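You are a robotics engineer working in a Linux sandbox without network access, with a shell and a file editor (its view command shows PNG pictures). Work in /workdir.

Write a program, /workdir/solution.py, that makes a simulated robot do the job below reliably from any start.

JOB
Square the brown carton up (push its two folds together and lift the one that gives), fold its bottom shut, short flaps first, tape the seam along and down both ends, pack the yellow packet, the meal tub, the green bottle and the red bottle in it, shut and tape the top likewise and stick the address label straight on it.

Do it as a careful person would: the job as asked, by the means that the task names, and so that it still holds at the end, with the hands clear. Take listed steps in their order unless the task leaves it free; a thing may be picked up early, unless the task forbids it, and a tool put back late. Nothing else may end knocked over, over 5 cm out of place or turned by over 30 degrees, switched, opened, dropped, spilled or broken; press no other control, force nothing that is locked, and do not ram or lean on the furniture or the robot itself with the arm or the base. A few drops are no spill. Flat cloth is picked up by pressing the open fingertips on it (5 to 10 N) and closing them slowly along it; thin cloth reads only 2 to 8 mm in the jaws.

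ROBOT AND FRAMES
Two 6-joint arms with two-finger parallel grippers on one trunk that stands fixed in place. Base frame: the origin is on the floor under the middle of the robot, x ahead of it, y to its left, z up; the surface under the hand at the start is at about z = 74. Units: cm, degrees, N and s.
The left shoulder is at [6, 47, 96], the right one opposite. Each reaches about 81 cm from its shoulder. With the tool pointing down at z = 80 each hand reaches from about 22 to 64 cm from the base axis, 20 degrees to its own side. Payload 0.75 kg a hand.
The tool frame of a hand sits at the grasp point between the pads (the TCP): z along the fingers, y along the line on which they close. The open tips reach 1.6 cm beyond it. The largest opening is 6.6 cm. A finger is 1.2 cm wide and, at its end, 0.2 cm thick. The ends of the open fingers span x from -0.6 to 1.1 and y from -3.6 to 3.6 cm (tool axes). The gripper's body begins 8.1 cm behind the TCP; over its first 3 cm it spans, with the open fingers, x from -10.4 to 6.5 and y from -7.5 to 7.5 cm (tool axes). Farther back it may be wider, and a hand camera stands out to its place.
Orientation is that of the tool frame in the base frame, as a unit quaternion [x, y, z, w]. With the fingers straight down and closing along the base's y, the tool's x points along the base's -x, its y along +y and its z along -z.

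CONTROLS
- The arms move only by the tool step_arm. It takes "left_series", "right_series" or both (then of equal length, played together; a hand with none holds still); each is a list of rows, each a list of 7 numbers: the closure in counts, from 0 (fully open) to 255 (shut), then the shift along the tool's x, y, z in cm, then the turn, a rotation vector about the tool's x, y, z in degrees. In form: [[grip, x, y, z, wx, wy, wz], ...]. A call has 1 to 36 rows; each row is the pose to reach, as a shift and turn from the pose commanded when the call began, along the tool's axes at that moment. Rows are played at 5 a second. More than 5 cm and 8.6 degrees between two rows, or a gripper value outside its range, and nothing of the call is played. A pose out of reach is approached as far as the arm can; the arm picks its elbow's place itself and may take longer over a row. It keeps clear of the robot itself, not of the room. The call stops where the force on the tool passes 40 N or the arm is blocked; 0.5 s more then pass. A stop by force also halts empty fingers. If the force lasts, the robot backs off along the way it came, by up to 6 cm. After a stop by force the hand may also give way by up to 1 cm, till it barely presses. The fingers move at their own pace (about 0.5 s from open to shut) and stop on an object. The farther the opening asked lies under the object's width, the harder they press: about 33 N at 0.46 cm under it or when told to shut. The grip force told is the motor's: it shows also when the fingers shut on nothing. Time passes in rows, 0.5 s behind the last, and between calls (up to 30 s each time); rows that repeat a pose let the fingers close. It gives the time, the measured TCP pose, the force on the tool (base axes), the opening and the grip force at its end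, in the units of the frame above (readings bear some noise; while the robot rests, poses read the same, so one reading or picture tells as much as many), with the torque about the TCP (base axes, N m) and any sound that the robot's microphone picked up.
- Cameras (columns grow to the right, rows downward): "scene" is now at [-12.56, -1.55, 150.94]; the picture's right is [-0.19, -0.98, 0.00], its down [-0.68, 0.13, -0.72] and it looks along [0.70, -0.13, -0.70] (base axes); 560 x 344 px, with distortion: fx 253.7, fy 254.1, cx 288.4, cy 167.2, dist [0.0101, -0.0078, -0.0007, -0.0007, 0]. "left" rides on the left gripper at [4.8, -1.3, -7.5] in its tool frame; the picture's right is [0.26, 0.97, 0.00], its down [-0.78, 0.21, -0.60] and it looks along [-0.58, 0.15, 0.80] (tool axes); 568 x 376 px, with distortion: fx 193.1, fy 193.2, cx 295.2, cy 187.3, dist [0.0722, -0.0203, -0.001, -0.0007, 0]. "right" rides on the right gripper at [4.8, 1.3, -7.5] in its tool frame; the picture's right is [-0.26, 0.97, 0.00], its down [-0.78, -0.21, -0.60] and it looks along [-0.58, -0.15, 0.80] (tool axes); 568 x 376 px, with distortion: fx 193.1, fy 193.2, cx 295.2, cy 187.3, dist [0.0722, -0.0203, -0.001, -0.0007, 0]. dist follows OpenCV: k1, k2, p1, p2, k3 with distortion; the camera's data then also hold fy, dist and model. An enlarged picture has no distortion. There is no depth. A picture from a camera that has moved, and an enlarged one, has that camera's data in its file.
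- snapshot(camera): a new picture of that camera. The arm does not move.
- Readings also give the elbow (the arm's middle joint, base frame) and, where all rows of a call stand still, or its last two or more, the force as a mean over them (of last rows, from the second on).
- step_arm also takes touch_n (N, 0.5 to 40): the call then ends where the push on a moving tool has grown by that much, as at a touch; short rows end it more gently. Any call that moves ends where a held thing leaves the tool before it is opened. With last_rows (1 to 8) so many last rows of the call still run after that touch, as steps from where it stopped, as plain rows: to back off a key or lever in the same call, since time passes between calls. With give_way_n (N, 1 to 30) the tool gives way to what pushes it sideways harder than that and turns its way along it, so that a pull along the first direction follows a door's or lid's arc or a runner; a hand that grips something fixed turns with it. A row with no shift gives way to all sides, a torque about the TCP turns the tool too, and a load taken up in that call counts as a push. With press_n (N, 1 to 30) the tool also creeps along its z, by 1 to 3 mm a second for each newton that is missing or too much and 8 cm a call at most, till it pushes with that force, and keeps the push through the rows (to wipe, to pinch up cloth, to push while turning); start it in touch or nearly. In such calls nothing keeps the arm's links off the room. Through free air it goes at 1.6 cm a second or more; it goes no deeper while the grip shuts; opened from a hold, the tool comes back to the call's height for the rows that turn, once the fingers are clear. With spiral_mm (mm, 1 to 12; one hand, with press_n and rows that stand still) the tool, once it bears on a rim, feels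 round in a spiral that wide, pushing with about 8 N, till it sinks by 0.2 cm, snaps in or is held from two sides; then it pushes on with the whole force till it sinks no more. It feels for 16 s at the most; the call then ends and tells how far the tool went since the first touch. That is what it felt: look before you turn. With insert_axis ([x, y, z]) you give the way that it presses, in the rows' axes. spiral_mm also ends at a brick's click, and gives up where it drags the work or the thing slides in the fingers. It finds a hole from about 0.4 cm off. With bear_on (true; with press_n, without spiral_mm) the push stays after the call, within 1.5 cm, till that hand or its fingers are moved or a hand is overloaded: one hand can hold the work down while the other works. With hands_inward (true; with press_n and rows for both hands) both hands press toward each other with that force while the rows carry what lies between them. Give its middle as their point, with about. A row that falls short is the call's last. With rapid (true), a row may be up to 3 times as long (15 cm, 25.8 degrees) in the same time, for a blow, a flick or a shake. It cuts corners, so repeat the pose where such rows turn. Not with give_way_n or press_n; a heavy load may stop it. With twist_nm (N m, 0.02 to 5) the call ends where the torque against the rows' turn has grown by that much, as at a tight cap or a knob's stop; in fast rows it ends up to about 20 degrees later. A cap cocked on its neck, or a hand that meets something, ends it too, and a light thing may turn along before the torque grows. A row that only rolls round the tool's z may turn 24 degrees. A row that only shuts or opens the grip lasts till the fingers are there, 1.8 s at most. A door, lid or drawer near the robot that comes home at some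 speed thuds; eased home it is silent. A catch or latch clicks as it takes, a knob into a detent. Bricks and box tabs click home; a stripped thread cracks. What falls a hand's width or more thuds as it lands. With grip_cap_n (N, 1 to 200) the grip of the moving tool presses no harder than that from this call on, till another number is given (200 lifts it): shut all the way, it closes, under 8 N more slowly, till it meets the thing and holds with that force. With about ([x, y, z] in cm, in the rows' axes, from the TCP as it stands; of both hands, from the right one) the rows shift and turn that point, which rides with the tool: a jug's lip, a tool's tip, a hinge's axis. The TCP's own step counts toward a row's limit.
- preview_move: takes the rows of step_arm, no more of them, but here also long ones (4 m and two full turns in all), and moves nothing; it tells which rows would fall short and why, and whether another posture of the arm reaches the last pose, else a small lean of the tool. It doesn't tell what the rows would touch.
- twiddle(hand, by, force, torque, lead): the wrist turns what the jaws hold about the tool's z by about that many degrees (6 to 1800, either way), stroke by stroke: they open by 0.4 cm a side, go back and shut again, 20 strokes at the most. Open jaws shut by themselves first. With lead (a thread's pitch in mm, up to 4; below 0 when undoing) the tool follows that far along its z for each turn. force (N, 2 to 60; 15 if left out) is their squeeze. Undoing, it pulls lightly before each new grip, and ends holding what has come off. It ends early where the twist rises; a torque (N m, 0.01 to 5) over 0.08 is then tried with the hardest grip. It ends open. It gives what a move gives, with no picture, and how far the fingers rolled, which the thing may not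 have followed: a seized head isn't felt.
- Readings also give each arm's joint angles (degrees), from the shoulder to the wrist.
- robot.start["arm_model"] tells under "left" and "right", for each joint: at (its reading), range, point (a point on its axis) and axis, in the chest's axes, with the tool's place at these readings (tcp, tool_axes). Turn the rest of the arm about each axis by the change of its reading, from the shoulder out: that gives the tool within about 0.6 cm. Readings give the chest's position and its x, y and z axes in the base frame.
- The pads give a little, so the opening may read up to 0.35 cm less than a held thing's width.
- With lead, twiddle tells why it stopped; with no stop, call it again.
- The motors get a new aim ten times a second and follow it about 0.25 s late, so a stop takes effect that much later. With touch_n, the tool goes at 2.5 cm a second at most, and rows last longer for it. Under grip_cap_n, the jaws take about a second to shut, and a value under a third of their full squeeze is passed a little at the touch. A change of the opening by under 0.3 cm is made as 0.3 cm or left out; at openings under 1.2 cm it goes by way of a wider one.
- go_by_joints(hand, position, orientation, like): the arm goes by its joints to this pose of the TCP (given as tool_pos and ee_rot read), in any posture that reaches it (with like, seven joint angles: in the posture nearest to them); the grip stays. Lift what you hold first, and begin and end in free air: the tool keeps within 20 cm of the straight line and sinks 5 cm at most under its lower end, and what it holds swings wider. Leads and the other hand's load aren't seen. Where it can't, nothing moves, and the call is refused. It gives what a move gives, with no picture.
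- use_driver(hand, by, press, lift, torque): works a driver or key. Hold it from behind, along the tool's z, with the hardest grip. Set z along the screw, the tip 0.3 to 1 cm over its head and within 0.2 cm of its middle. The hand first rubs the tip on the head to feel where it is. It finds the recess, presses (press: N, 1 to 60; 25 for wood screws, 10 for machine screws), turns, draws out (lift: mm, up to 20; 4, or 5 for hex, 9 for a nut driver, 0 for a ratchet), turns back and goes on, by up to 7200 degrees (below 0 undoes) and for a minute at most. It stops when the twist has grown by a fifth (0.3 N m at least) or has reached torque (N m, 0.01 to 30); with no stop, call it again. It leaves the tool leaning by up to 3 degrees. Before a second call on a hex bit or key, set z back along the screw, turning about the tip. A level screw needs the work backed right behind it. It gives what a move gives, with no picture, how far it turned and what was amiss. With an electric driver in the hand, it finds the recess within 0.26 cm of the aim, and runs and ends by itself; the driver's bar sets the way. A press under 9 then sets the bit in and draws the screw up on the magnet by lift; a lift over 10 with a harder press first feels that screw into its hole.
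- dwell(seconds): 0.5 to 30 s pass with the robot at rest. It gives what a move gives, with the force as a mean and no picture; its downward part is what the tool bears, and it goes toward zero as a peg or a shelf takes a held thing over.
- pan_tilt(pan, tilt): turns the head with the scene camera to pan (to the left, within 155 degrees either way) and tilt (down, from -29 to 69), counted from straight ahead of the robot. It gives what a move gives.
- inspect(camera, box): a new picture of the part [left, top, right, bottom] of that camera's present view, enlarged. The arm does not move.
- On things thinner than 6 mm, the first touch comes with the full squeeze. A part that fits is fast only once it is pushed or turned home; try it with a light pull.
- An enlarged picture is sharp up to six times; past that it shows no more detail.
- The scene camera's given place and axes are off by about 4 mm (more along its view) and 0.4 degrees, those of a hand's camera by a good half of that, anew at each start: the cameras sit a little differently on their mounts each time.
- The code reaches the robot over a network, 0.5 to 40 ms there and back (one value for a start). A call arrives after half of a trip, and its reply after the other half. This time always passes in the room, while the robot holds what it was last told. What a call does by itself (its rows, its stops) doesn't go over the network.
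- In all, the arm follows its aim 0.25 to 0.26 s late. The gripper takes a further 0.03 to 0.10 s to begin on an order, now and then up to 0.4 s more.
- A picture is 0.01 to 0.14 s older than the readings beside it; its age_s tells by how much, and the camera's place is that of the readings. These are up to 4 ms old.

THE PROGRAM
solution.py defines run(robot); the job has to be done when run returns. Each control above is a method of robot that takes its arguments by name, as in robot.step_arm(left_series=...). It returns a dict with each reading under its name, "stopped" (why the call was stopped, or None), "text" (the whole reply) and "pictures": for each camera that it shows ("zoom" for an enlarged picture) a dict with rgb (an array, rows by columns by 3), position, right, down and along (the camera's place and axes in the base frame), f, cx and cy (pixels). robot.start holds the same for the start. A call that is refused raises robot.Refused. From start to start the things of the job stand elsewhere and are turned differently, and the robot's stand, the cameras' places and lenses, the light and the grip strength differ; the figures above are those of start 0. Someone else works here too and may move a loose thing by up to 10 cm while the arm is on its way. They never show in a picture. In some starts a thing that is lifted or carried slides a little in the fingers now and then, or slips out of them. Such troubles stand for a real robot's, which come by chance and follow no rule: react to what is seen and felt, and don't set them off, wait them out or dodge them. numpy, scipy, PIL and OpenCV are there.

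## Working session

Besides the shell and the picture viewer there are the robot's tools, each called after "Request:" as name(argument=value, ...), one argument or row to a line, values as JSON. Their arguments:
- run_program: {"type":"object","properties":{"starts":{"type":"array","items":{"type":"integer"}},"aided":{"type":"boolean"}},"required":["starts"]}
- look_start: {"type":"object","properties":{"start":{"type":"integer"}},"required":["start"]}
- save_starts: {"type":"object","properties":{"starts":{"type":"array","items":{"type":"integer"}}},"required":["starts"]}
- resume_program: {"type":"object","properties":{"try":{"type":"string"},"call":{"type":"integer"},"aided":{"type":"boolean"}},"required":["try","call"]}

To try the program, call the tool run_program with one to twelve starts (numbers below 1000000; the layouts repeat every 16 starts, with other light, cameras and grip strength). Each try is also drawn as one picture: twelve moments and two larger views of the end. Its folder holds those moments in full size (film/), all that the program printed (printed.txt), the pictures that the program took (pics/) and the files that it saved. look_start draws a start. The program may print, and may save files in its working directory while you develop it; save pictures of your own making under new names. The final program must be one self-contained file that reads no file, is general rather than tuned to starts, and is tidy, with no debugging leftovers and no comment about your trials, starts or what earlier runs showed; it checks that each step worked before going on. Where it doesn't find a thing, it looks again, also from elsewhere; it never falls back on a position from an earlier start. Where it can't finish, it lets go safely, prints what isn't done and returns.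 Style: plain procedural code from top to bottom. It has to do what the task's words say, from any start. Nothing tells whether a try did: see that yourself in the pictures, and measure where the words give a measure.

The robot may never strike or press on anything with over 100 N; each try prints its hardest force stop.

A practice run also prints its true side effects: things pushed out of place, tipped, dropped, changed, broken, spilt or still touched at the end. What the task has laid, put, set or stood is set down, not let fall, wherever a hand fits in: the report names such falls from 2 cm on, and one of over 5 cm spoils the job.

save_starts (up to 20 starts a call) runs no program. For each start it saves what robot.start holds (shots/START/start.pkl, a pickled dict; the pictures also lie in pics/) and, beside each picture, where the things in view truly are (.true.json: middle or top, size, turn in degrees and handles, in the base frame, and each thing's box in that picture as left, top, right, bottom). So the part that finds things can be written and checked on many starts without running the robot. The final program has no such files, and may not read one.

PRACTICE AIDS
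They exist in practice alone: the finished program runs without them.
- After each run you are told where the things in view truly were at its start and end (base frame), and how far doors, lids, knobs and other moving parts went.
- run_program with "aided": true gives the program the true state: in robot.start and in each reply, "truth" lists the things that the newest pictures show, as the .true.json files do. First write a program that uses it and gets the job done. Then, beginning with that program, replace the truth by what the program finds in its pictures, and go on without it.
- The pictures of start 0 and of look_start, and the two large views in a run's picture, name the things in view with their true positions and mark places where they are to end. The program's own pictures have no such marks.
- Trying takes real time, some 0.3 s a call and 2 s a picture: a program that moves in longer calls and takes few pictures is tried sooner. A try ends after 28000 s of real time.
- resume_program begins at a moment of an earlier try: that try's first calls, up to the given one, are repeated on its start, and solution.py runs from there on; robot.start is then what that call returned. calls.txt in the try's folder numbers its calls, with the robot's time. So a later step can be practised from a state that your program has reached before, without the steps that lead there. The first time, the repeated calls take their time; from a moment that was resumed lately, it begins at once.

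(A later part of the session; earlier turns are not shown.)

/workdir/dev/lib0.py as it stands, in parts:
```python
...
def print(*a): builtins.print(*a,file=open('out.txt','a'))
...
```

View /workdir/pics/m.png

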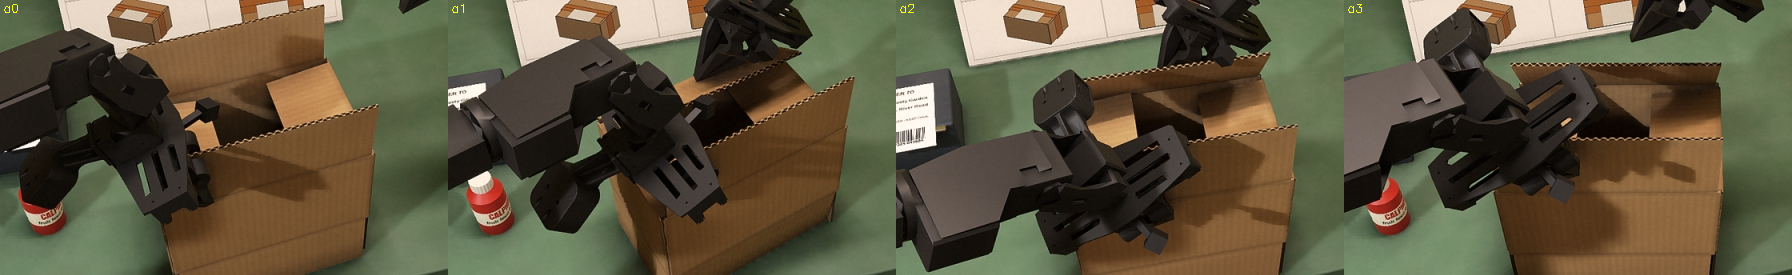

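```bash
cd /workdir && ls && ls dev && cat dev/lib0.py
```

```text
dev
last.sh
mk.py
mos.py
pics
runs
shots
solution.py
start0
survey.py
b.py
cal1.pk
cal1.py
cal2.py
e1.py
e10.py
e11.py
e12.py
e13.py
e14.py
e15.py
e16.py
e17.py
e18.py
e19.py
e2.py
e20.py
e21.py
e3.py
e4.py
e5.py
e6.py
e7.py
e8.py
e9.py
g.py
kin.py
lib0.py
off.py
sag.py
import pickle, time
np.set_printoptions(precision=2,suppress=True,linewidth=200)
S={}
import builtins
def print(*a): builtins.print(*a,file=open('out.txt','a'))
LOG=[]
STATES={}
def call(name,**kw):
    STATES[S['n']]=pickle.dumps(S)
    r=getattr(ROBOT[0],name)(**kw)
    S['n']=S.get('n',0)+1
    if 'left_tool_pos' in r: S['last']={k:v for k,v in r.items() if k not in('pictures','truth')}
    if r.get('truth'):
        S.setdefault('truth',{}).update({e['name']:dict(e,n=S['n']) for e in r['truth']})
    LOG.append((S['n'],name,kw,{k:v for k,v in r.items() if k!='pictures'}))
    return r
ROBOT=[None]
def mark(name):
    pickle.dump(S,open(f'state_{name}.pkl','wb')); print('MARK',name,S['n'],S['last']['t'])
def meas(h):
    r=S['last']; return np.array(r[h+'_tool_pos']),Ro.from_quat(r[h+'_ee_rot']).as_matrix()
def rv(R): return Ro.from_matrix(R).as_rotvec(degrees=True)
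def jump(h,p,R,like=None):
    kw={} if like is None else {'like':[float(x) for x in like]}
    r=call('go_by_joints',hand=h,position=[float(x) for x in p],orientation=Ro.from_matrix(R).as_quat().tolist(),**kw)
    S['cmd'][h]=(np.array(p,float),R); return r
def line(a,b,n):
    d=rv(a[1].T@b[1])
    return [(a[0]+(np.array(b[0])-a[0])*t,a[1]@Ro.from_rotvec(d*t,degrees=True).as_matrix()) for t in np.arange(1,n+1)/n]
def play(paths,**kw):
    n=max(len(p) for p in paths.values())
    paths={h:list(p)+[p[-1]]*(n-len(p)) for h,p in paths.items()}
    for i in range(0,n,36):
        a={}; G=dict(S['grip'])
        for h,path in paths.items():
            p0,R0=S['cmd'][h]; rows=[]
            m=min(max(x[0] for x in ik(h,w[0],w[1])) for w in path[i:i+36])
            if m<0: print('REACH',h,round(m),S['n']+1)
            for w in path[i:i+36]:
                if len(w)>2: G[h]=w[2]
                rows.append([float(G[h])]+(R0.T@(w[0]-p0)).tolist()+rv(R0.T@w[1]).tolist())
            a[h+'_series']=rows
        r=call('step_arm',**a,**kw); S['grip']=G
        for h,path in paths.items():
            part=[S['cmd'][h]]+path[i:i+36]
            if not r['stopped']: S['cmd'][h]=(np.array(part[-1][0],float),part[-1][1])
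            elif "row's line" in r['stopped']:
                k=int(r['stopped'].split('row ')[1].split()[0].strip(':')); a0,b0=part[k-1][0],part[k][0]; d=b0-a0
                t=(meas(h)[0]-a0)@d/(d@d) if d@d>1e-6 else 1
                S['cmd'][h]=(a0+t*d,part[k][1])
            else: S['cmd'][h]=meas(h)
        if r['stopped']: print('STOP',S['n'],r['stopped'][11:].split('; the comm')[0].replace('the force on the tool changed by as much as was asked','touch')); break
    return r
def move(v=3.,w=7.,hold=0,**kw):
    """left=[(p,R),...], right=[...] waypoints"""
    way={h:kw.pop(h) for h in('left','right') if h in kw}
    way={h:(x if isinstance(x,list) else [x]) for h,x in way.items()}
    cur={h:S['cmd'][h] for h in way}; paths={h:[] for h in way}
    for k in range(max(len(x) for x in way.values())):
        tg={h:x[min(k,len(x)-1)] for h,x in way.items()}
        tg={h:(np.array(t[0],float),cur[h][1] if t[1] is None else t[1]) for h,t in tg.items()}
        n=max(max(np.linalg.norm(tg[h][0]-cur[h][0])/v,np.linalg.norm(rv(cur[h][1].T@tg[h][1]))/w) for h in way)
        for h in way: paths[h]+=line(cur[h],tg[h],max(1,int(np.ceil(n))))
        cur=tg
    return play({h:p+[p[-1]]*hold for h,p in paths.items()},**kw)
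def grip(n=3,**kw):
    g={h:kw.pop(h) for h in('left','right') if h in kw}
    return play({h:[S['cmd'][h]+(c,)]*n for h,c in g.items()},**kw)
def st(h,tag=''):
    p,R=meas(h); c=S['cmd'][h]; r=S['last']
    print(tag,h[0],S['n'],'p',p,'e',p-c[0],'er',rv(R@c[1].T).round(1),'F',r[h+'_force'],'gap',r[h+'_finger_gap'])
def save(n,p):
    cv2.imwrite(n+'.png',p['rgb'][...,::-1]); pickle.dump(dict(p,last=S['last'],truth=S.get('truth'),n=S['n']),open(n+'.pk','wb'))
def proj(p,P):
    d=np.array(P,float)-p['position']; z=d@p['along']
    x,y=d@p['right']/z,d@p['down']/z
    if 'dist' in p:
        k1,k2,p1,p2,_=p['dist']; r2=x*x+y*y; g=1+k1*r2+k2*r2*r2
        x,y=x*g+2*p1*x*y+p2*(r2+2*x*x),y*g+p1*(r2+2*y*y)+2*p2*x*y
    return np.stack([p['cx']+p['f']*x,p['cy']+p.get('fy',p['f'])*y],-1)
def snap(cam,n=None):
    p=call('snapshot',camera=cam)['pictures'][cam]
    if cam=='scene': S['scene']={k:v for k,v in p.items() if k!='rgb'}
    if n: save(n,p)
    return p
def zoom(P,w,n=None):
    p=S['scene']; u,v=proj(p,P); w=w*p['f']/((np.array(P)-p['position'])@p['along']); h=w*344/560
    u=np.clip(u,w,560-w); v=np.clip(v,h,344-h)
    z=call('inspect',camera='scene',box=[int(u-w),int(v-h),int(u+w),int(v+h)])['pictures']['zoom']
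    if n: save(n,z)
    return z
def tr(tag=''):
    o=[]
    for k,e in S['truth'].items():
        if e['n']<S['n']: continue
        k=k.replace('brown carton ','')
        if 'now' in e: o.append(''.join(w[0] for w in k.split()[:2])+'=%d'%e['now'])
        elif k in('brown carton','red tape gun'): o.append(f"{k[-3:]} {e['centre']} y{e['yaw']:.0f} t{e['tilt']}")
    print(tag,S['n'],' '.join(sorted(o)))
def run(robot):
    ROBOT[0]=robot
    if STATE:
        S.update(pickle.loads(STATE))
        if 't' in robot.start and abs(robot.start['t']-S['last']['t'])>.3:
            S['last']={k:v for k,v in robot.start.items() if k not in('pictures','truth')}; S['cmd']={h:meas(h) for h in SH}; print('state mismatch')
    else:
        r=robot.start; S['last']={k:v for k,v in r.items() if k not in('pictures','truth')}
        S['cmd']={h:meas(h) for h in SH}; S['grip']={h:0 for h in SH}; S['n']=0
        S['truth']={e['name']:dict(e,n=0) for e in r.get('truth',[])}
    t=time.time()
    try: main()
    finally:
        STATES[S['n']]=pickle.dumps(S); pickle.dump(STATES,open('states.pkl','wb')); pickle.dump(LOG,open('log.pkl','wb')); print('real',round(time.time()-t))
def settle(h,p,R,n=1):
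    for i in range(n):
        m,Rm=meas(h); c,Rc=S['cmd'][h]
        move(**{h:(c+(np.array(p)-m),R@Rm.T@Rc)})
D=frame([0,0,-1],[-1,0,0]); X,Y,Z=np.eye(3)
def tip(p,R): return (np.array(p,float)-R@[.25,0,1.6],R)
def jmp(h,p,R,b=0):
    m,q=ik(h,p,R)[b]; return jump(h,p,R,q)
def rel(h,d,**kw):
    c,R=S['cmd'][h]; return move(**{h:(c+d,R)},**kw)
def hzoom(cam,P,w,n):
    p=snap(cam); u,v=proj(p,P); w=min(w*p['f']/((np.array(P)-p['position'])@p['along']),283); h=w*376/568
    u=np.clip(u,w,568-w); v=np.clip(v,h,376-h)
    z=call('inspect',camera=cam,box=[int(u-w),int(v-h),int(u+w),int(v+h)])['pictures']['zoom']; save(n,z); return z
def aim(h,cam,target,xdir):
    sg=1 if h=='left' else -1
    look=unit(unit([-.58,.15*sg,.8])-.5*np.array([-.78,.21*sg,-.6]))
    R=Ro.align_vectors([unit(np.array(target)-cam),xdir],[look,[0,0,1]],weights=[1e3,1])[0].as_matrix()
    return np.array(cam)-R@[4.8,-1.3*sg,-7.5],R
def sh(tag=''):
    r=S['last']; print(tag,*[f"{h[0]} {meas(h)[0]} e{(meas(h)[0]-S['cmd'][h][0]).round(1)} F{np.round(r[h+'_force'])}" for h in SH])
def ang():
    T=S['truth']; e=T['brown carton']; return T['brown carton left wall']['now'],e['centre'],e['yaw'],e['tilt']
```

```bash
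cd /workdir && cat dev/kin.py dev/b.py dev/g.py mk.py last.sh; cat dev/e21.py dev/e18.py
```

```text
import numpy as np, cv2
from scipy.spatial.transform import Rotation as Ro
SH={'left':np.array([6.,47,96]),'right':np.array([6.,-47,96])}
def unit(v):
    v=np.array(v,float); return v/np.linalg.norm(v)
def frame(z,x=None,y=None):
    z=unit(z)
    if x is None: x=np.cross(y,z)
    x=np.array(x,float); x=unit(x-z*(x@z))
    return np.c_[x,np.cross(z,x),z]
def rot(ax,deg): return Ro.from_rotvec(unit(ax)*np.radians(deg)).as_matrix()
def ik(hand,p,R):
    """list of (margin, joints) for both wrist branches"""
    m=-1 if hand=='left' else 1
    w=np.array(p,float)-19.97*R[:,2]-SH[hand]
    az=np.arctan2(w[1],w[0]); h=np.hypot(w[0],w[1]); d=np.linalg.norm(w)
    a,b=30.58,30.0
    if d>=a+b: return [(-(d-a-b)*5-10,None)]
    up=np.arctan2(h,w[2])-np.arccos((a*a+d*d-b*b)/(2*a*d))
    fo=np.arctan2(h,w[2])+np.arccos((b*b+d*d-a*a)/(2*b*d))
    q2=np.degrees(up)-11.24; q4=np.degrees(fo)-q2
    F=Ro.from_euler('ZY',[az,fo]).as_matrix()
    M=F.T@R
    out=[]
    for s in (1,-1):
        q6=s*np.arccos(np.clip(M[2,2],-1,1)); q5=np.arctan2(s*M[1,2],s*M[0,2]); q7=np.arctan2(s*M[2,1],-s*M[2,0])
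        q=np.array([m*np.degrees(az),q2,0,q4,m*np.degrees(q5),np.degrees(q6),m*np.degrees(q7)])
        mg=min(70-q2,q2+104,178-q4,175-abs(q[4]),126-q[5],q[5]+105,175-abs(q[6]))
        out.append((mg,q))
    return out
def chain(hand,q):
    """axes and points of the six joints, and the tool pose"""
    m=-1 if hand=='left' else 1
    q=np.radians([q[0]*m,q[1],q[-4],q[-3]*m,q[-2],q[-1]*m])
    A=Ro.from_euler('Z',q[0]).as_matrix(); s=SH[hand]; up=q[1]+np.radians(11.24)
    e=s+30.58*A@[np.sin(up),0,np.cos(up)]
    F=A@Ro.from_euler('Y',q[1]+q[2]).as_matrix(); w=e+30*F[:,2]
    G=F@Ro.from_euler('Z',q[3]).as_matrix(); R=G@Ro.from_euler('YZ',q[4:]).as_matrix()
    return np.array([m*A[:,2],A[:,1],A[:,1],m*F[:,2],G[:,1],m*R[:,2]]),np.array([s,s,e,w,w,w]),w+19.97*R[:,2],R
def box(d0=Y):
    """centre at the level of the upper short hinges, axes u (seam) v"""
    T=S['truth']; w=[T[k] for k in('brown carton','brown carton back wall','brown carton left wall','brown carton right wall')]
    a,b=sorted((w[:2],w[2:]),key=lambda p:-min(e['n'] for e in p))[0]
    c=(np.array(a['centre'])+b['centre'])/2; c[2]+=4.9; d=np.array(a['centre'])-b['centre']
    yaw=a['yaw'] if a is w[0] else np.degrees(np.arctan2(d[1],d[0])); y0=np.degrees(np.arctan2(d0[1],d0[0]))
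    return c,rot(Z,(yaw-y0+90)%180-90+y0)
def lean(u,v,x=None,y=None): return frame([-np.tan(np.radians(u)),-np.tan(np.radians(v)),-1],x=x,y=y)
def B(u,v,h,R): c,C=S['box']; return tip(c+C@[u,v,h],C@R)
def see(d=Y): S['box']=box(d)
GP=np.array([-3.8,-1.7,-.5]); RO=np.array([14.2,-5.05,0])
def U(phi,s):
    a=np.radians(phi); s=unit(s); x=-np.cos(a)*Z-np.sin(a)*s; y=np.sin(a)*Z-np.cos(a)*s
    return np.c_[x,y,np.cross(x,y)]
def at(r,phi,s=-X):
    G=U(phi,s); return np.array(r)+G@(GP-RO),G@D
def gun(tag=''):
    e=S['truth']['red tape gun']; p,R=meas('right'); r=S['last']
    print(tag,S['n'],'in hand',(D@R.T@(np.array(e['centre'])-p)+GP).round(1),'y',e['yaw'],'t',e['tilt'],'lo',e['foot_top_z'][0],'roller',(p+R@D@(RO-GP)).round(1),'e',(p-S['cmd']['right'][0]).round(1),'er',rv(R.T@S['cmd']['right'][1]).round(),'F',np.round(r['right_force']),'T',r['right_wrist_torque'],'gap',r['right_finger_gap'],'' if e['n']==S['n'] else 'old')
# mk.py exp.py [RUNNO:CALL | state.pkl] : builds an experiment into solution.py
import sys,glob,pickle
src=open('dev/kin.py').read()+open('dev/lib0.py').read()
fs=[a for a in sys.argv[1:] if a.endswith('.py')]; st=None
for a in sys.argv[1:]:
    if a.endswith('.pkl'): st=open(a,'rb').read()
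    elif ':' in a:
        r,n=a.split(':'); st=pickle.load(open(glob.glob(f'runs/{r}*/states.pkl')[0],'rb'))[int(n)]
src+='STATE=%r\n'%st
for f in fs: src+=open(f).read()
open('solution.py','w').write(src)
#!/bin/bash
# last.sh cols scale pattern : prints out.txt of the newest run and makes the mosaic
cd /workdir; cd $(ls -d runs/*/ | tail -1); pwd; cat out.txt; tail -5 printed.txt; [ -n "$1" ] && python3 ../../mos.py $1 $2 $3
def main():
    see(); move(right=[B(-11,0,11,lean(-10,0,Y)),B(-16,0,12,lean(-35,0,Y))])
    RC=lean(20,0,-X); grip(left=0,right=255)
    move(left=B(7,5.7,11,RC)); move(left=B(7,5.7,-1,RC),v=.7,hold=1); tr('corner'); st('left')
    play({'left':[B(7,5.7+1.8*t,-1,RC)+(255*t,) for t in np.linspace(.1,1,10)]+[B(7,7.5,-1,RC)]*2}); tr('pinched'); st('left'); zoom([44,-8,88],25,'a0')
    S['box']=(np.array([44,-12,91.8]),rot(Z,112)); move(left=B(7,7.5,-1,RC),v=1,w=3,hold=1); tr('moved')
    see(); RR=lean(-40,15,Y)
    move(right=[B(0,-12,12,RR),B(2,-11,6,RR)])
    for u,v,h in((2,6.5,6),(2,5,4.5),(0,3.5,2.5),(-1,3,.2)): move(right=B(u,-v,h,RR),v=.5); tr(v); st('right')
    zoom([44,-8,88],25,'a1'); mark('l1')
    grip(left=100); move(left=[B(11,7.5,11,RC)],v=1.5); tr(); see(); RL=lean(35,25,Y); grip(left=255)
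    move(left=[B(3,12,12,RL),B(2,11,6,RL)])
    for u,v,h in((2,6.5,6),(2,5,4.5),(3,3.5,2.5),(4,3,.2)): move(left=B(u,v,h,RL),v=.5); tr(v); st('left')
    zoom([44,-8,88],25,'a2'); mark('l2'); call('dwell',seconds=3)
    move(left=B(6,6,9,RL),right=B(-3,-6,9,RR),v=1.5); tr(); zoom([44,-8,88],25,'a3')
def main():
    c,C=box()
    RR=C@frame([.0,.0,-1],x=[-1,0,0])
    def go(d,h,**k): move(right=tip(c+C@[0,-(11-d),h],RR),**k)
    rel('left',[0,8,6]); grip(right=0); go(1.7,7)
    go(1.7,-4.5,v=.7,hold=1); tr('in'); st('right')
    for g in (60,120,170,210,240):
        grip(right=g,n=6); tr(g); st('right'); print(S['last']['right_gripper_force'])
    zoom([45,-15,88],20,'a0')
    grip(right=0); go(0,5); tr('rel'); call('dwell',seconds=10); tr('later'); zoom([45,-15,88],20,'a1')
```

View /workdir/start0/pics/000_scene.png

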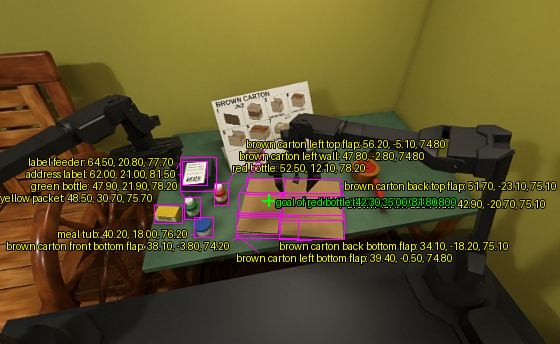

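```bash
cd /workdir && ls pics runs | head -100; cat dev/e11.py dev/e20.py dev/e8.py dev/e7.py; python3 -c "
import json,glob
for f in glob.glob('shots/6/pics/*scene*.true.json')+glob.glob('shots/6/*scene*.true.json'):
    for e in json.load(open(f)): print(e)
"
```

```text
pics:
m.png

runs:
002_start1
003_start6
004_start6
005_start6
006_start6
007_start10
007_start14
007_start6
007_start7
008_start6
009_start6
010_start6
011_start6
012_start6
013_start6
014_start6
015_start6
016_start6
017_start6
018_start6
019_start6
020_start6
021_start6
022_start6
023_start6
024_start6
025_start6
026_start6
027_start6
028_start6
029_start6
030_start6
031_start6
032_start6
033_start14
033_start6
034_start6
035_start6
def main():
    jump('left',[30,30,105],D)
    call('pan_tilt',pan=-20,tilt=48); snap('scene')
    G=rot(Z,10); g0=np.array([51.4,-42.1,76.9]); P=g0+G@GP; R=G@D
    jump('right',P+[0,0,10],R); move(right=(P+[0,0,4],R)); settle('right',P+[0,0,4],R,1)
    rel('right',[0,0,-4],v=1.5); grip(right=255,n=5); snap('scene'); gun('grip')
    pv=np.array([14.2,-6.25,-2.9]); piv=g0+G@pv
    def er(t):
        Gt=rot(Z,10)@rot(Y,t/6)@rot(X,t); return piv+Gt@(GP-pv)+[0,0,1],Gt@D
    for a in (30,60,90):
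        move(right=[er(t) for t in range(a-25,a+1,5)]); gun(a)
    move(right=at([62,-36,80],45)); gun('up'); zoom([52,-30,84],22,'a0')
    RL=frame([.1,-.5,-1],x=[-1,0,0]); grip(left=255)
    move(left=[tip([46,-5,95],RL),tip([46,-5,78],RL)]); rel('left',[0,0,-5],v=.3,touch_n=12)
    move(right=at([58,-22,80],45)); gun('over')
    rel('right',[0,0,-6],v=.3,touch_n=8); gun('touch'); snap('left','a1')
    for i in range(3):
        rel('right',[-3,0,0],v=.7); gun(i)
    snap('left','a2'); zoom([52,-22,78],16,'a3')
    rel('right',[-2,0,5],v=.7); gun('lift'); snap('left','a4'); zoom([52,-22,78],16,'a5')
    print(list(S['truth']))
def main():
    e=S['truth']['brown carton back bottom flap']; p=np.array(e['pivot'])
    R=frame([1,0,0],[0,-1,0])
    move(left=([36,24,108],D)); grip(right=100)
    move(right=[([30,-20,102],R),(p+[-12,0,.8],R)])
    move(right=(p+[1,0,.8],R),hold=1); grip(right=255)
    move(right=[(p+[-1,-1,6],rot(Y,20)@R),(p+[0,-3,11],rot(Y,50)@R),([48,-12,96],rot(Y,90)@R),([44,-15.5,95],D)],hold=1)
    move(right=([44,-15.5,91.9],None),v=.5,hold=2); grip(right=100); tr()
    move(right=[([44,-15.5,103],None),([44,-20,105],lean(-15,-30))]); see(); tr(); mark('up')
    grip(left=255,right=255)
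    def short(d,h,k,**kw): move(left=B(-11+d,0,h,lean(-25,20+20*k)),right=B(11-d,0,h,lean(-8,-20-25*k)),**kw)
    short(-3,11,1); short(-3,6,1); tr()
    short(1,6,1,v=.5); tr(); short(2.5,4,.7,v=.5); tr(); short(4.5,-.5,0,v=.5,hold=3); tr(); zoom([44,-8,88],25,'a0')
    short(1,10,.3); tr(); see()
    move(left=([34,20,108],lean(-20,30))); grip(right=0)
    move(right=B(-11+2,0,10,D)); move(right=B(-11+2,0,-4.8,D),v=.7,hold=1); tr(); st('right')
    play({'right':[B(-11+2-2*t,0,-4.8,D)+(150*t,) for t in np.linspace(.1,1,10)]+[B(-11,0,-4.8,D)]*5}); tr('pinch'); st('right'); zoom([44,-8,88],25,'a1')
    play({'right':[B(-11+2-2*t,0,-4.8,D)+(150*t,) for t in np.linspace(.9,0,6)]})
    move(right=B(-11+2,0,11,D),v=1.5); tr('rel'); see(); mark('ob')
    RC=lean(-15,0,-X); RC=frame(RC[:,2],y=[0,1,0])
    move(right=B(7,-5.7,11,RC)); move(right=B(7,-5.7,-1,RC),v=.7,hold=1); tr('corner'); st('right')
    play({'right':[B(7,-5.7-1.8*t,-1,RC)+(255*t,) for t in np.linspace(.1,1,10)]+[B(7,-7.5,-1,RC)]*2}); tr('pinched'); st('right'); zoom([44,-8,88],25,'a2')
    see(); RL=lean(-15,45)
    move(left=[B(1,12,12,RL),B(1,11,6,RL)])
    for v,h in((6.5,6),(5,4.5),(3.5,2.5),(3,.2)): move(left=B(1,v,h,RL),v=.5); tr(v)
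    zoom([44,-8,88],25,'a3'); mark('l1')
def main():
    e=S['truth']['brown carton back bottom flap']; p=np.array(e['pivot'])
    R=frame([1,0,0],[0,-1,0])
    move(left=([40,28,108],D))
    grip(right=100)
    move(right=[([30,-20,102],R),(p+[-12,0,.8],R)]); st('right')
    move(right=(p+[1,0,.8],R),hold=1); st('right'); grip(right=255); st('right'); tr()
    zoom([45,-10,86],32,'a0')
    move(right=[(p+[-1,-1,6],rot(Y,20)@R),(p+[0,-3,11],rot(Y,50)@R)],hold=1); st('right'); tr()
    zoom([45,-10,86],32,'a1')
    move(right=([50,-12,95],rot(Y,90)@R),hold=2); st('right'); tr()
    zoom([45,-10,86],32,'a2')
    move(right=([50,-12,91.7],None),v=.5,hold=2); st('right'); tr()
    grip(right=100); tr()
    rel('right',[0,0,14]); move(right=([40,-35,108],None)); tr()
    zoom([45,-10,86],32,'a3'); tr(); mark('up')
def main():
    RL=S['cmd']['left'][1]; RR=S['cmd']['right'][1]
    rel('left',[0,3,8],v=2); sh(ang())
    rel('left',[0,8,16],v=3); sh(ang())
    p0=S['cmd']['right'][0]+[0,-1,0]
    def arc(t,r=15): a=np.radians(t); return (p0+[0,-r*np.cos(a),r*np.sin(a)-15],RR)
    last=90
    for t in (110,130,150,160):
        move(right=[arc(x) for x in range(last+5,t+1,5)],hold=1); sh(ang()); last=t
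    zoom([45,-10,82],28,'a0')
    for t in (140,120,100):
        move(right=[arc(x,15+(160-x)*.08) for x in range(last-5,t-1,-5)],hold=1); sh(ang()); last=t
    rel('right',[0,-5,6]); sh(ang())
    call('dwell',seconds=10); sh(ang())
    zoom([45,-10,82],28,'a1'); tr(); mark('tube')
time_s
things
```

```bash
cd /workdir && python3 -c "
import json,glob
for f in glob.glob('shots/6/pics/*scene*.true.json')+glob.glob('shots/6/*scene*.true.json'):
    for e in json.load(open(f))['things']: print(e)
"; ls runs/002_start1 runs/003_start6 runs/004_start6 runs/035_start6 runs/024_start6
```

```text
{'name': 'brown carton', 'centre': [50.0, -4.0, 74.2], 'size': [22.0, 10.6, 0.4], 'yaw': -90.0, 'tilt': 0, 'foot_top_z': [74.0, 74.3]}
{'name': 'yellow packet', 'centre': [54.6, 31.7, 75.7], 'size': [7.5, 4.5, 3.5], 'yaw': -180.0, 'tilt': 0, 'foot_top_z': [74.0, 77.5], 'box': [203, 196, 219, 214]}
{'name': 'brown carton inside', 'top': [45.3, -4.0, 81.8], 'size': [20.8, 13.8], 'yaw': -90.0}
{'name': 'meal tub', 'centre': [49.8, 24.4, 76.2], 'size': [5.5, 5.5, 4.5], 'yaw': 177.0, 'tilt': 0, 'foot_top_z': [74.0, 78.5], 'box': [218, 204, 232, 221]}
{'name': 'green bottle', 'centre': [33.6, 21.8, 78.2], 'size': [4.2, 4.2, 8.5], 'yaw': -9.0, 'tilt': 0, 'foot_top_z': [74.0, 82.5], 'box': [216, 234, 231, 255]}
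{'name': 'red bottle', 'centre': [49.0, 13.8, 78.2], 'size': [4.2, 4.2, 8.5], 'yaw': 50.0, 'tilt': 0, 'foot_top_z': [74.0, 82.5], 'box': [244, 201, 256, 220]}
{'name': 'address label', 'centre': [61.0, 17.0, 81.5], 'size': [7.6, 11.4, 0.0], 'yaw': -90.0, 'tilt': 0, 'foot_top_z': [81.4, 81.6], 'box': [235, 176, 254, 194]}
{'name': 'brown carton left bottom flap', 'centre': [41.3, -0.5, 74.8], 'handles': [[38.3, -2.9, 74.9]], 'moves': 'turns', 'axis': [0.0, -1.0, 0.03], 'pivot': [45.1, -0.5, 74.8], 'now': 0.0, 'shut_open': [90.0, 0.0], 'box': [267, 221, 303, 239]}
{'name': 'brown carton front bottom flap', 'centre': [40.9, -4.0, 74.2], 'handles': [[37.9, -0.4, 74.2]], 'moves': 'turns', 'axis': [0.0, 1.0, 0.0], 'pivot': [44.7, -4.0, 74.2], 'now': 0.0, 'shut_open': [90.0, 0.0], 'box': [267, 223, 322, 241]}
{'name': 'brown carton back bottom flap', 'centre': [40.9, -19.0, 75.1], 'handles': [[37.9, -22.6, 75.1]], 'moves': 'turns', 'axis': [0.0, -1.0, 0.0], 'pivot': [44.7, -19.0, 75.1], 'now': 0.0, 'shut_open': [90.0, 0.0], 'box': [303, 220, 360, 239]}
{'name': 'brown carton left wall', 'centre': [50.0, -0.5, 74.8], 'moves': 'turns', 'axis': [-1.0, 0.0, 0.0], 'pivot': [50.0, -8.0, 74.9], 'now': 2.0, 'shut_open': [90.0, 0.0], 'box': [267, 203, 303, 223]}
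{'name': 'label feeder', 'centre': [63.6, 17.0, 77.7], 'size': [12.0, 11.8, 7.5], 'yaw': -90.0, 'tilt': 0, 'foot_top_z': [74.0, 81.5], 'box': [231, 172, 261, 200]}
{'name': 'brown carton back wall', 'centre': [50.0, -19.0, 75.1], 'moves': 'turns', 'axis': [-1.0, 0.0, 0.0], 'pivot': [50.0, -30.0, 74.9], 'now': 178.0, 'shut_open': [90.0, 0.0], 'box': [301, 201, 356, 223]}
{'name': 'brown carton left top flap', 'centre': [58.7, -0.5, 74.8], 'handles': [[61.7, -0.5, 74.8]], 'moves': 'turns', 'axis': [0.0, 1.0, -0.03], 'pivot': [54.9, -0.5, 74.8], 'now': 0.0, 'shut_open': [90.0, 0.0], 'box': [268, 191, 300, 205]}
runs/002_start1:
pics

runs/003_start6:
a.png
box.png
calls.txt
film
film.png
gun.png
lab.png
pics
printed.txt
sheet.png
solution.py

runs/004_start6:
calls.txt
film
film.png
g0.png
pics
printed.txt
solution.py

runs/024_start6:
a0.pk
a0.png
a1.pk
a1.png
a2.pk
a2.png
a3.pk
a3.png
a4.pk
a4.png
a5.pk
a5.png
calls.txt
film
film.png
log.pkl
out.txt
pics
printed.txt
solution.py
states.pkl

runs/035_start6:
a0.pk
a0.png
a1.pk
a1.png
a2.pk
a2.png
a3.pk
a3.png
calls.txt
film
film.png
log.pkl
out.txt
pics
printed.txt
solution.py
state_l1.pkl
state_l2.pkl
states.pkl
```

View /workdir/runs/003_start6/sheet.png

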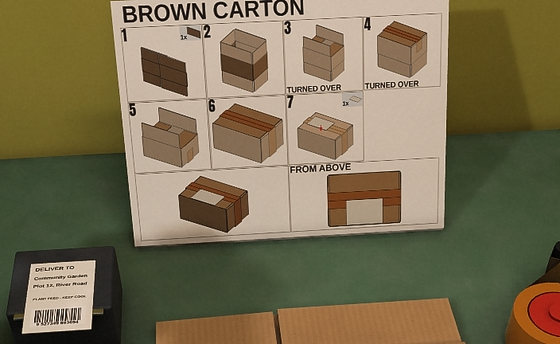

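View /workdir/runs/035_start6/a1.png

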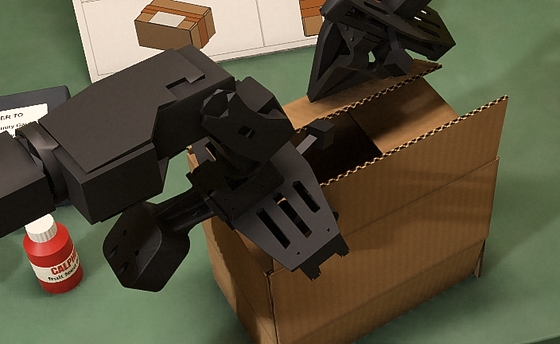

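View /workdir/runs/024_start6/a0.png

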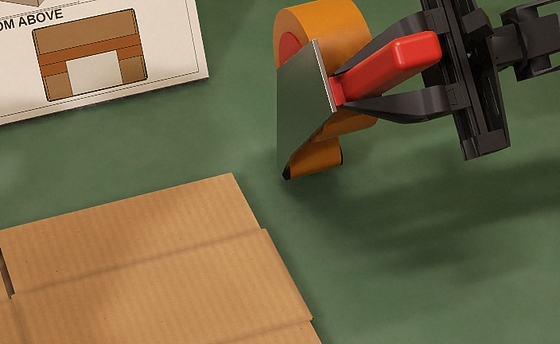

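```bash
cd /workdir && cat dev/e19.py; cat runs/034_start6/out.txt | head -20; sed -n '/^def main/,$p' runs/034_start6/solution.py | head -14; cat runs/032_start6/out.txt
```

```text
def main():
    rng=np.random.default_rng(1); out=[]
    def rp(h):
        sg=1 if h=='left' else -1
        while 1:
            p=np.array([rng.uniform(30,58),sg*rng.uniform(16,45),rng.uniform(94,110)])
            R=frame([rng.uniform(-.2,1),-sg*rng.uniform(-.3,1.2),-1],x=[-1,rng.uniform(-1,1),0])
            if ik(h,p,R)[0][0]>10: return p,R
    for i in range(14):
        tg={h:rp(h) for h in SH}
        for k in range(4):
            if k: tg={h:(tg[h][0]+rng.normal(0,1.2,3),tg[h][1]@Ro.from_rotvec(rng.normal(0,2,3),degrees=True).as_matrix()) for h in SH}
            move(**tg,hold=1,v=4.5,w=8)
            out.append({h:(S['cmd'][h],S['last'][h+'_joint angles'],meas(h),S['last'][h+'_force'],S['last'][h+'_wrist_torque']) for h in SH})
    pickle.dump(out,open('sag.pkl','wb'))
 54 bb=0 bt=0 bw=97 fb=1 lb=0 lw=82 rb=0 rt=0 rw=82 ton [45.7, 0.2, 86.9] y179 t90
 55 bb=0 bt=0 bw=97 fb=1 lb=0 lw=82 rb=0 rt=0 rw=82 ton [45.7, 0.2, 86.9] y179 t90
MARK up 55 110.4
 58 bb=0 bw=97 fb=1 lb=0 lt=0 lw=82 rb=0 rt=0 rw=82 ton [45.7, 0.2, 86.9] y179 t90
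 59 bb=0 bw=110 fb=0 lb=6 lt=0 lw=69 rb=4 rt=0 rw=69 ton [46.7, -1.6, 86.9] y179 t90
 60 bb=0 bw=130 fb=-1 lb=5 lt=0 lw=49 rb=1 rt=0 rw=49 ton [45.5, -3.9, 86.9] y-164 t90
 61 bb=0 bt=-1 bw=149 fb=-2 lb=4 lw=30 rb=1 rt=0 rw=30 ton [46.2, -3.9, 86.9] y-157 t90
 63 bb=0 bw=117 fb=0 ft=0 lb=1 lw=62 rb=1 rt=0 rw=62 ton [38.0, -3.8, 88.3] y-147 t96
STOP 67 row 23 (right hand): the force on the tool passed its limit at 46 N (the readings are from after the stop)
 67 bb=0 bt=0 bw=106 fb=0 lb=1 lw=73 rb=-1 rt=0 rw=73 ton [34.6, -3.4, 86.9] y-148 t90
 r 67 p [ 31.86 -15.76  92.61] e [0. 0. 0.] er [0. 0. 0.] F [-0.7, -1.9, 0.2] gap 6.54
STOP 68 row 3 (right hand): the force on the tool passed its limit at 45 N (the readings are from after the stop)
pinch 68 bb=0 bt=0 bw=106 fb=0 lb=1 lw=73 rb=-1 rt=0 rw=73 ton [34.8, -3.5, 86.9] y-149 t90
 r 68 p [ 31.89 -15.78  92.65] e [0. 0. 0.] er [0. 0. 0.] F [-2.9, -4.4, -1.0] gap 5.47
STOP 70 row 4 (right hand): the force on the tool passed its limit at 40 N (the readings are from after the stop)
rel 71 bb=-1 bt=0 bw=105 fb=0 lb=1 lw=74 rb=-1 rt=0 rw=74 ton [34.1, -3.6, 86.9] y-147 t90
MARK ob 71 139.7
corner 73 bb=-1 bt=0 bw=105 fb=0 lb=1 lt=0 lw=74 rb=-1 rw=74 ton [34.1, -3.6, 86.9] y-147 t90
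 r 73 p [ 45.38 -11.68  93.06] e [0.05 0.28 0.65] er [ 0.5 -0.3  0.2] F [2.7, 2.1, 6.9] gap 6.58
pinched 74 bb=-4 bt=-1 bw=105 fb=0 lb=1 lt=0 lw=74 rb=-1 rw=74 ton [33.5, -3.1, 87.1] y-146 t91
def main():
    e=S['truth']['brown carton back bottom flap']; p=np.array(e['pivot'])
    R=frame([1,0,0],[0,-1,0])
    move(left=([36,24,108],D)); grip(right=100)
    move(right=[([30,-20,102],R),(p+[-12,0,.8],R)])
    move(right=(p+[1,0,.8],R),hold=1); grip(right=255)
    move(right=[(p+[-1,-1,6],rot(Y,20)@R),(p+[0,-3,11],rot(Y,50)@R),([48,-12,96],rot(Y,90)@R),([44,-15.5,95],D)],hold=1)
    move(right=([44,-15.5,91.9],None),v=.5,hold=2); grip(right=100); tr()
    move(right=[([44,-15.5,103],None),([44,-20,105],lean(-15,-30))]); see(); tr(); mark('up')
    grip(left=255,right=255)
    def short(d,h,k,**kw): move(left=B(-11+d,0,h,lean(-25,20+20*k)),right=B(11-d,0,h,lean(-8,-20-25*k)),**kw)
    short(-3,11,1); short(-3,6,1); tr()
    short(1,6,1,v=.5); tr(); short(2.5,4,.7,v=.5); tr(); short(4.5,-.5,0,v=.5,hold=3); tr(); zoom([44,-8,88],25,'a0')
    short(1,10,.3); tr(); see()
in 76 bb=0 bw=92 fb=-1 ft=1 lb=72 lw=87 rb=124 rt=0 rw=87 ton [34.0, -11.4, 86.9] y-86 t90
 r 76 p [ 42.88 -20.34  89.77] e [0.38 0.17 0.87] er [ 0.7 -1.1 -0.2] F [1.2, 1.0, 4.0] gap 6.56
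STOP 77 row 2 (right hand): the held thing left the tool
60 77 bb=0 bw=92 fb=-1 ft=1 lb=72 lw=87 rb=129 rt=0 rw=87 ton [33.9, -11.6, 86.9] y-86 t90
 r 77 p [ 42.86 -20.45  89.64] e [0. 0. 0.] er [0. 0. 0.] F [2.1, 1.2, 1.5] gap 4.96
2.5
STOP 78 row 2 (right hand): the held thing left the tool
120 78 bb=0 bw=92 fb=-1 ft=1 lb=72 lw=87 rb=141 rt=0 rw=87 ton [33.6, -11.0, 86.9] y-85 t90
 r 78 p [ 42.8  -20.52  89.63] e [0. 0. 0.] er [0. 0. 0.] F [-1.2, -1.2, 0.1] gap 3.42
2.2
170 79 bb=0 bw=92 fb=-1 ft=1 lb=72 lw=87 rb=155 rt=0 rw=87 ton [33.5, -10.4, 86.9] y-84 t90
 r 79 p [ 42.82 -20.55  89.62] e [ 0.02 -0.03 -0.01] er [ 0.  -0.1 -0. ] F [-0.4, 0.0, 0.0] gap 2.03
3.9
210 80 bb=0 bw=92 fb=-1 ft=1 lb=72 lw=87 rb=167 rt=0 rw=87 ton [33.4, -10.1, 86.9] y-84 t90
 r 80 p [ 42.82 -20.56  89.6 ] e [ 0.02 -0.04 -0.03] er [-0.1 -0.1  0.1] F [2.8, 0.2, 0.1] gap 1.18
3.9
240 81 bb=0 bw=92 fb=-1 ft=1 lb=72 lw=87 rb=172 rt=0 rw=87 ton [33.4, -9.8, 86.9] y-84 t90
 r 81 p [ 42.8  -20.51  89.61] e [ 0.    0.01 -0.02] er [0. 0. 0.] F [-1.1, -0.7, 0.7] gap 0.78
19.8
rel 84 bb=0 bw=93 fb=-1 ft=1 lb=72 lw=87 rb=121 rt=0 rw=87 ton [33.3, -11.1, 86.9] y-85 t90
later 85 bb=0 bw=93 fb=-1 ft=1 lb=72 lw=87 rb=121 rt=0 rw=87 ton [33.3, -11.1, 86.9] y-85 t90
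real 42
```

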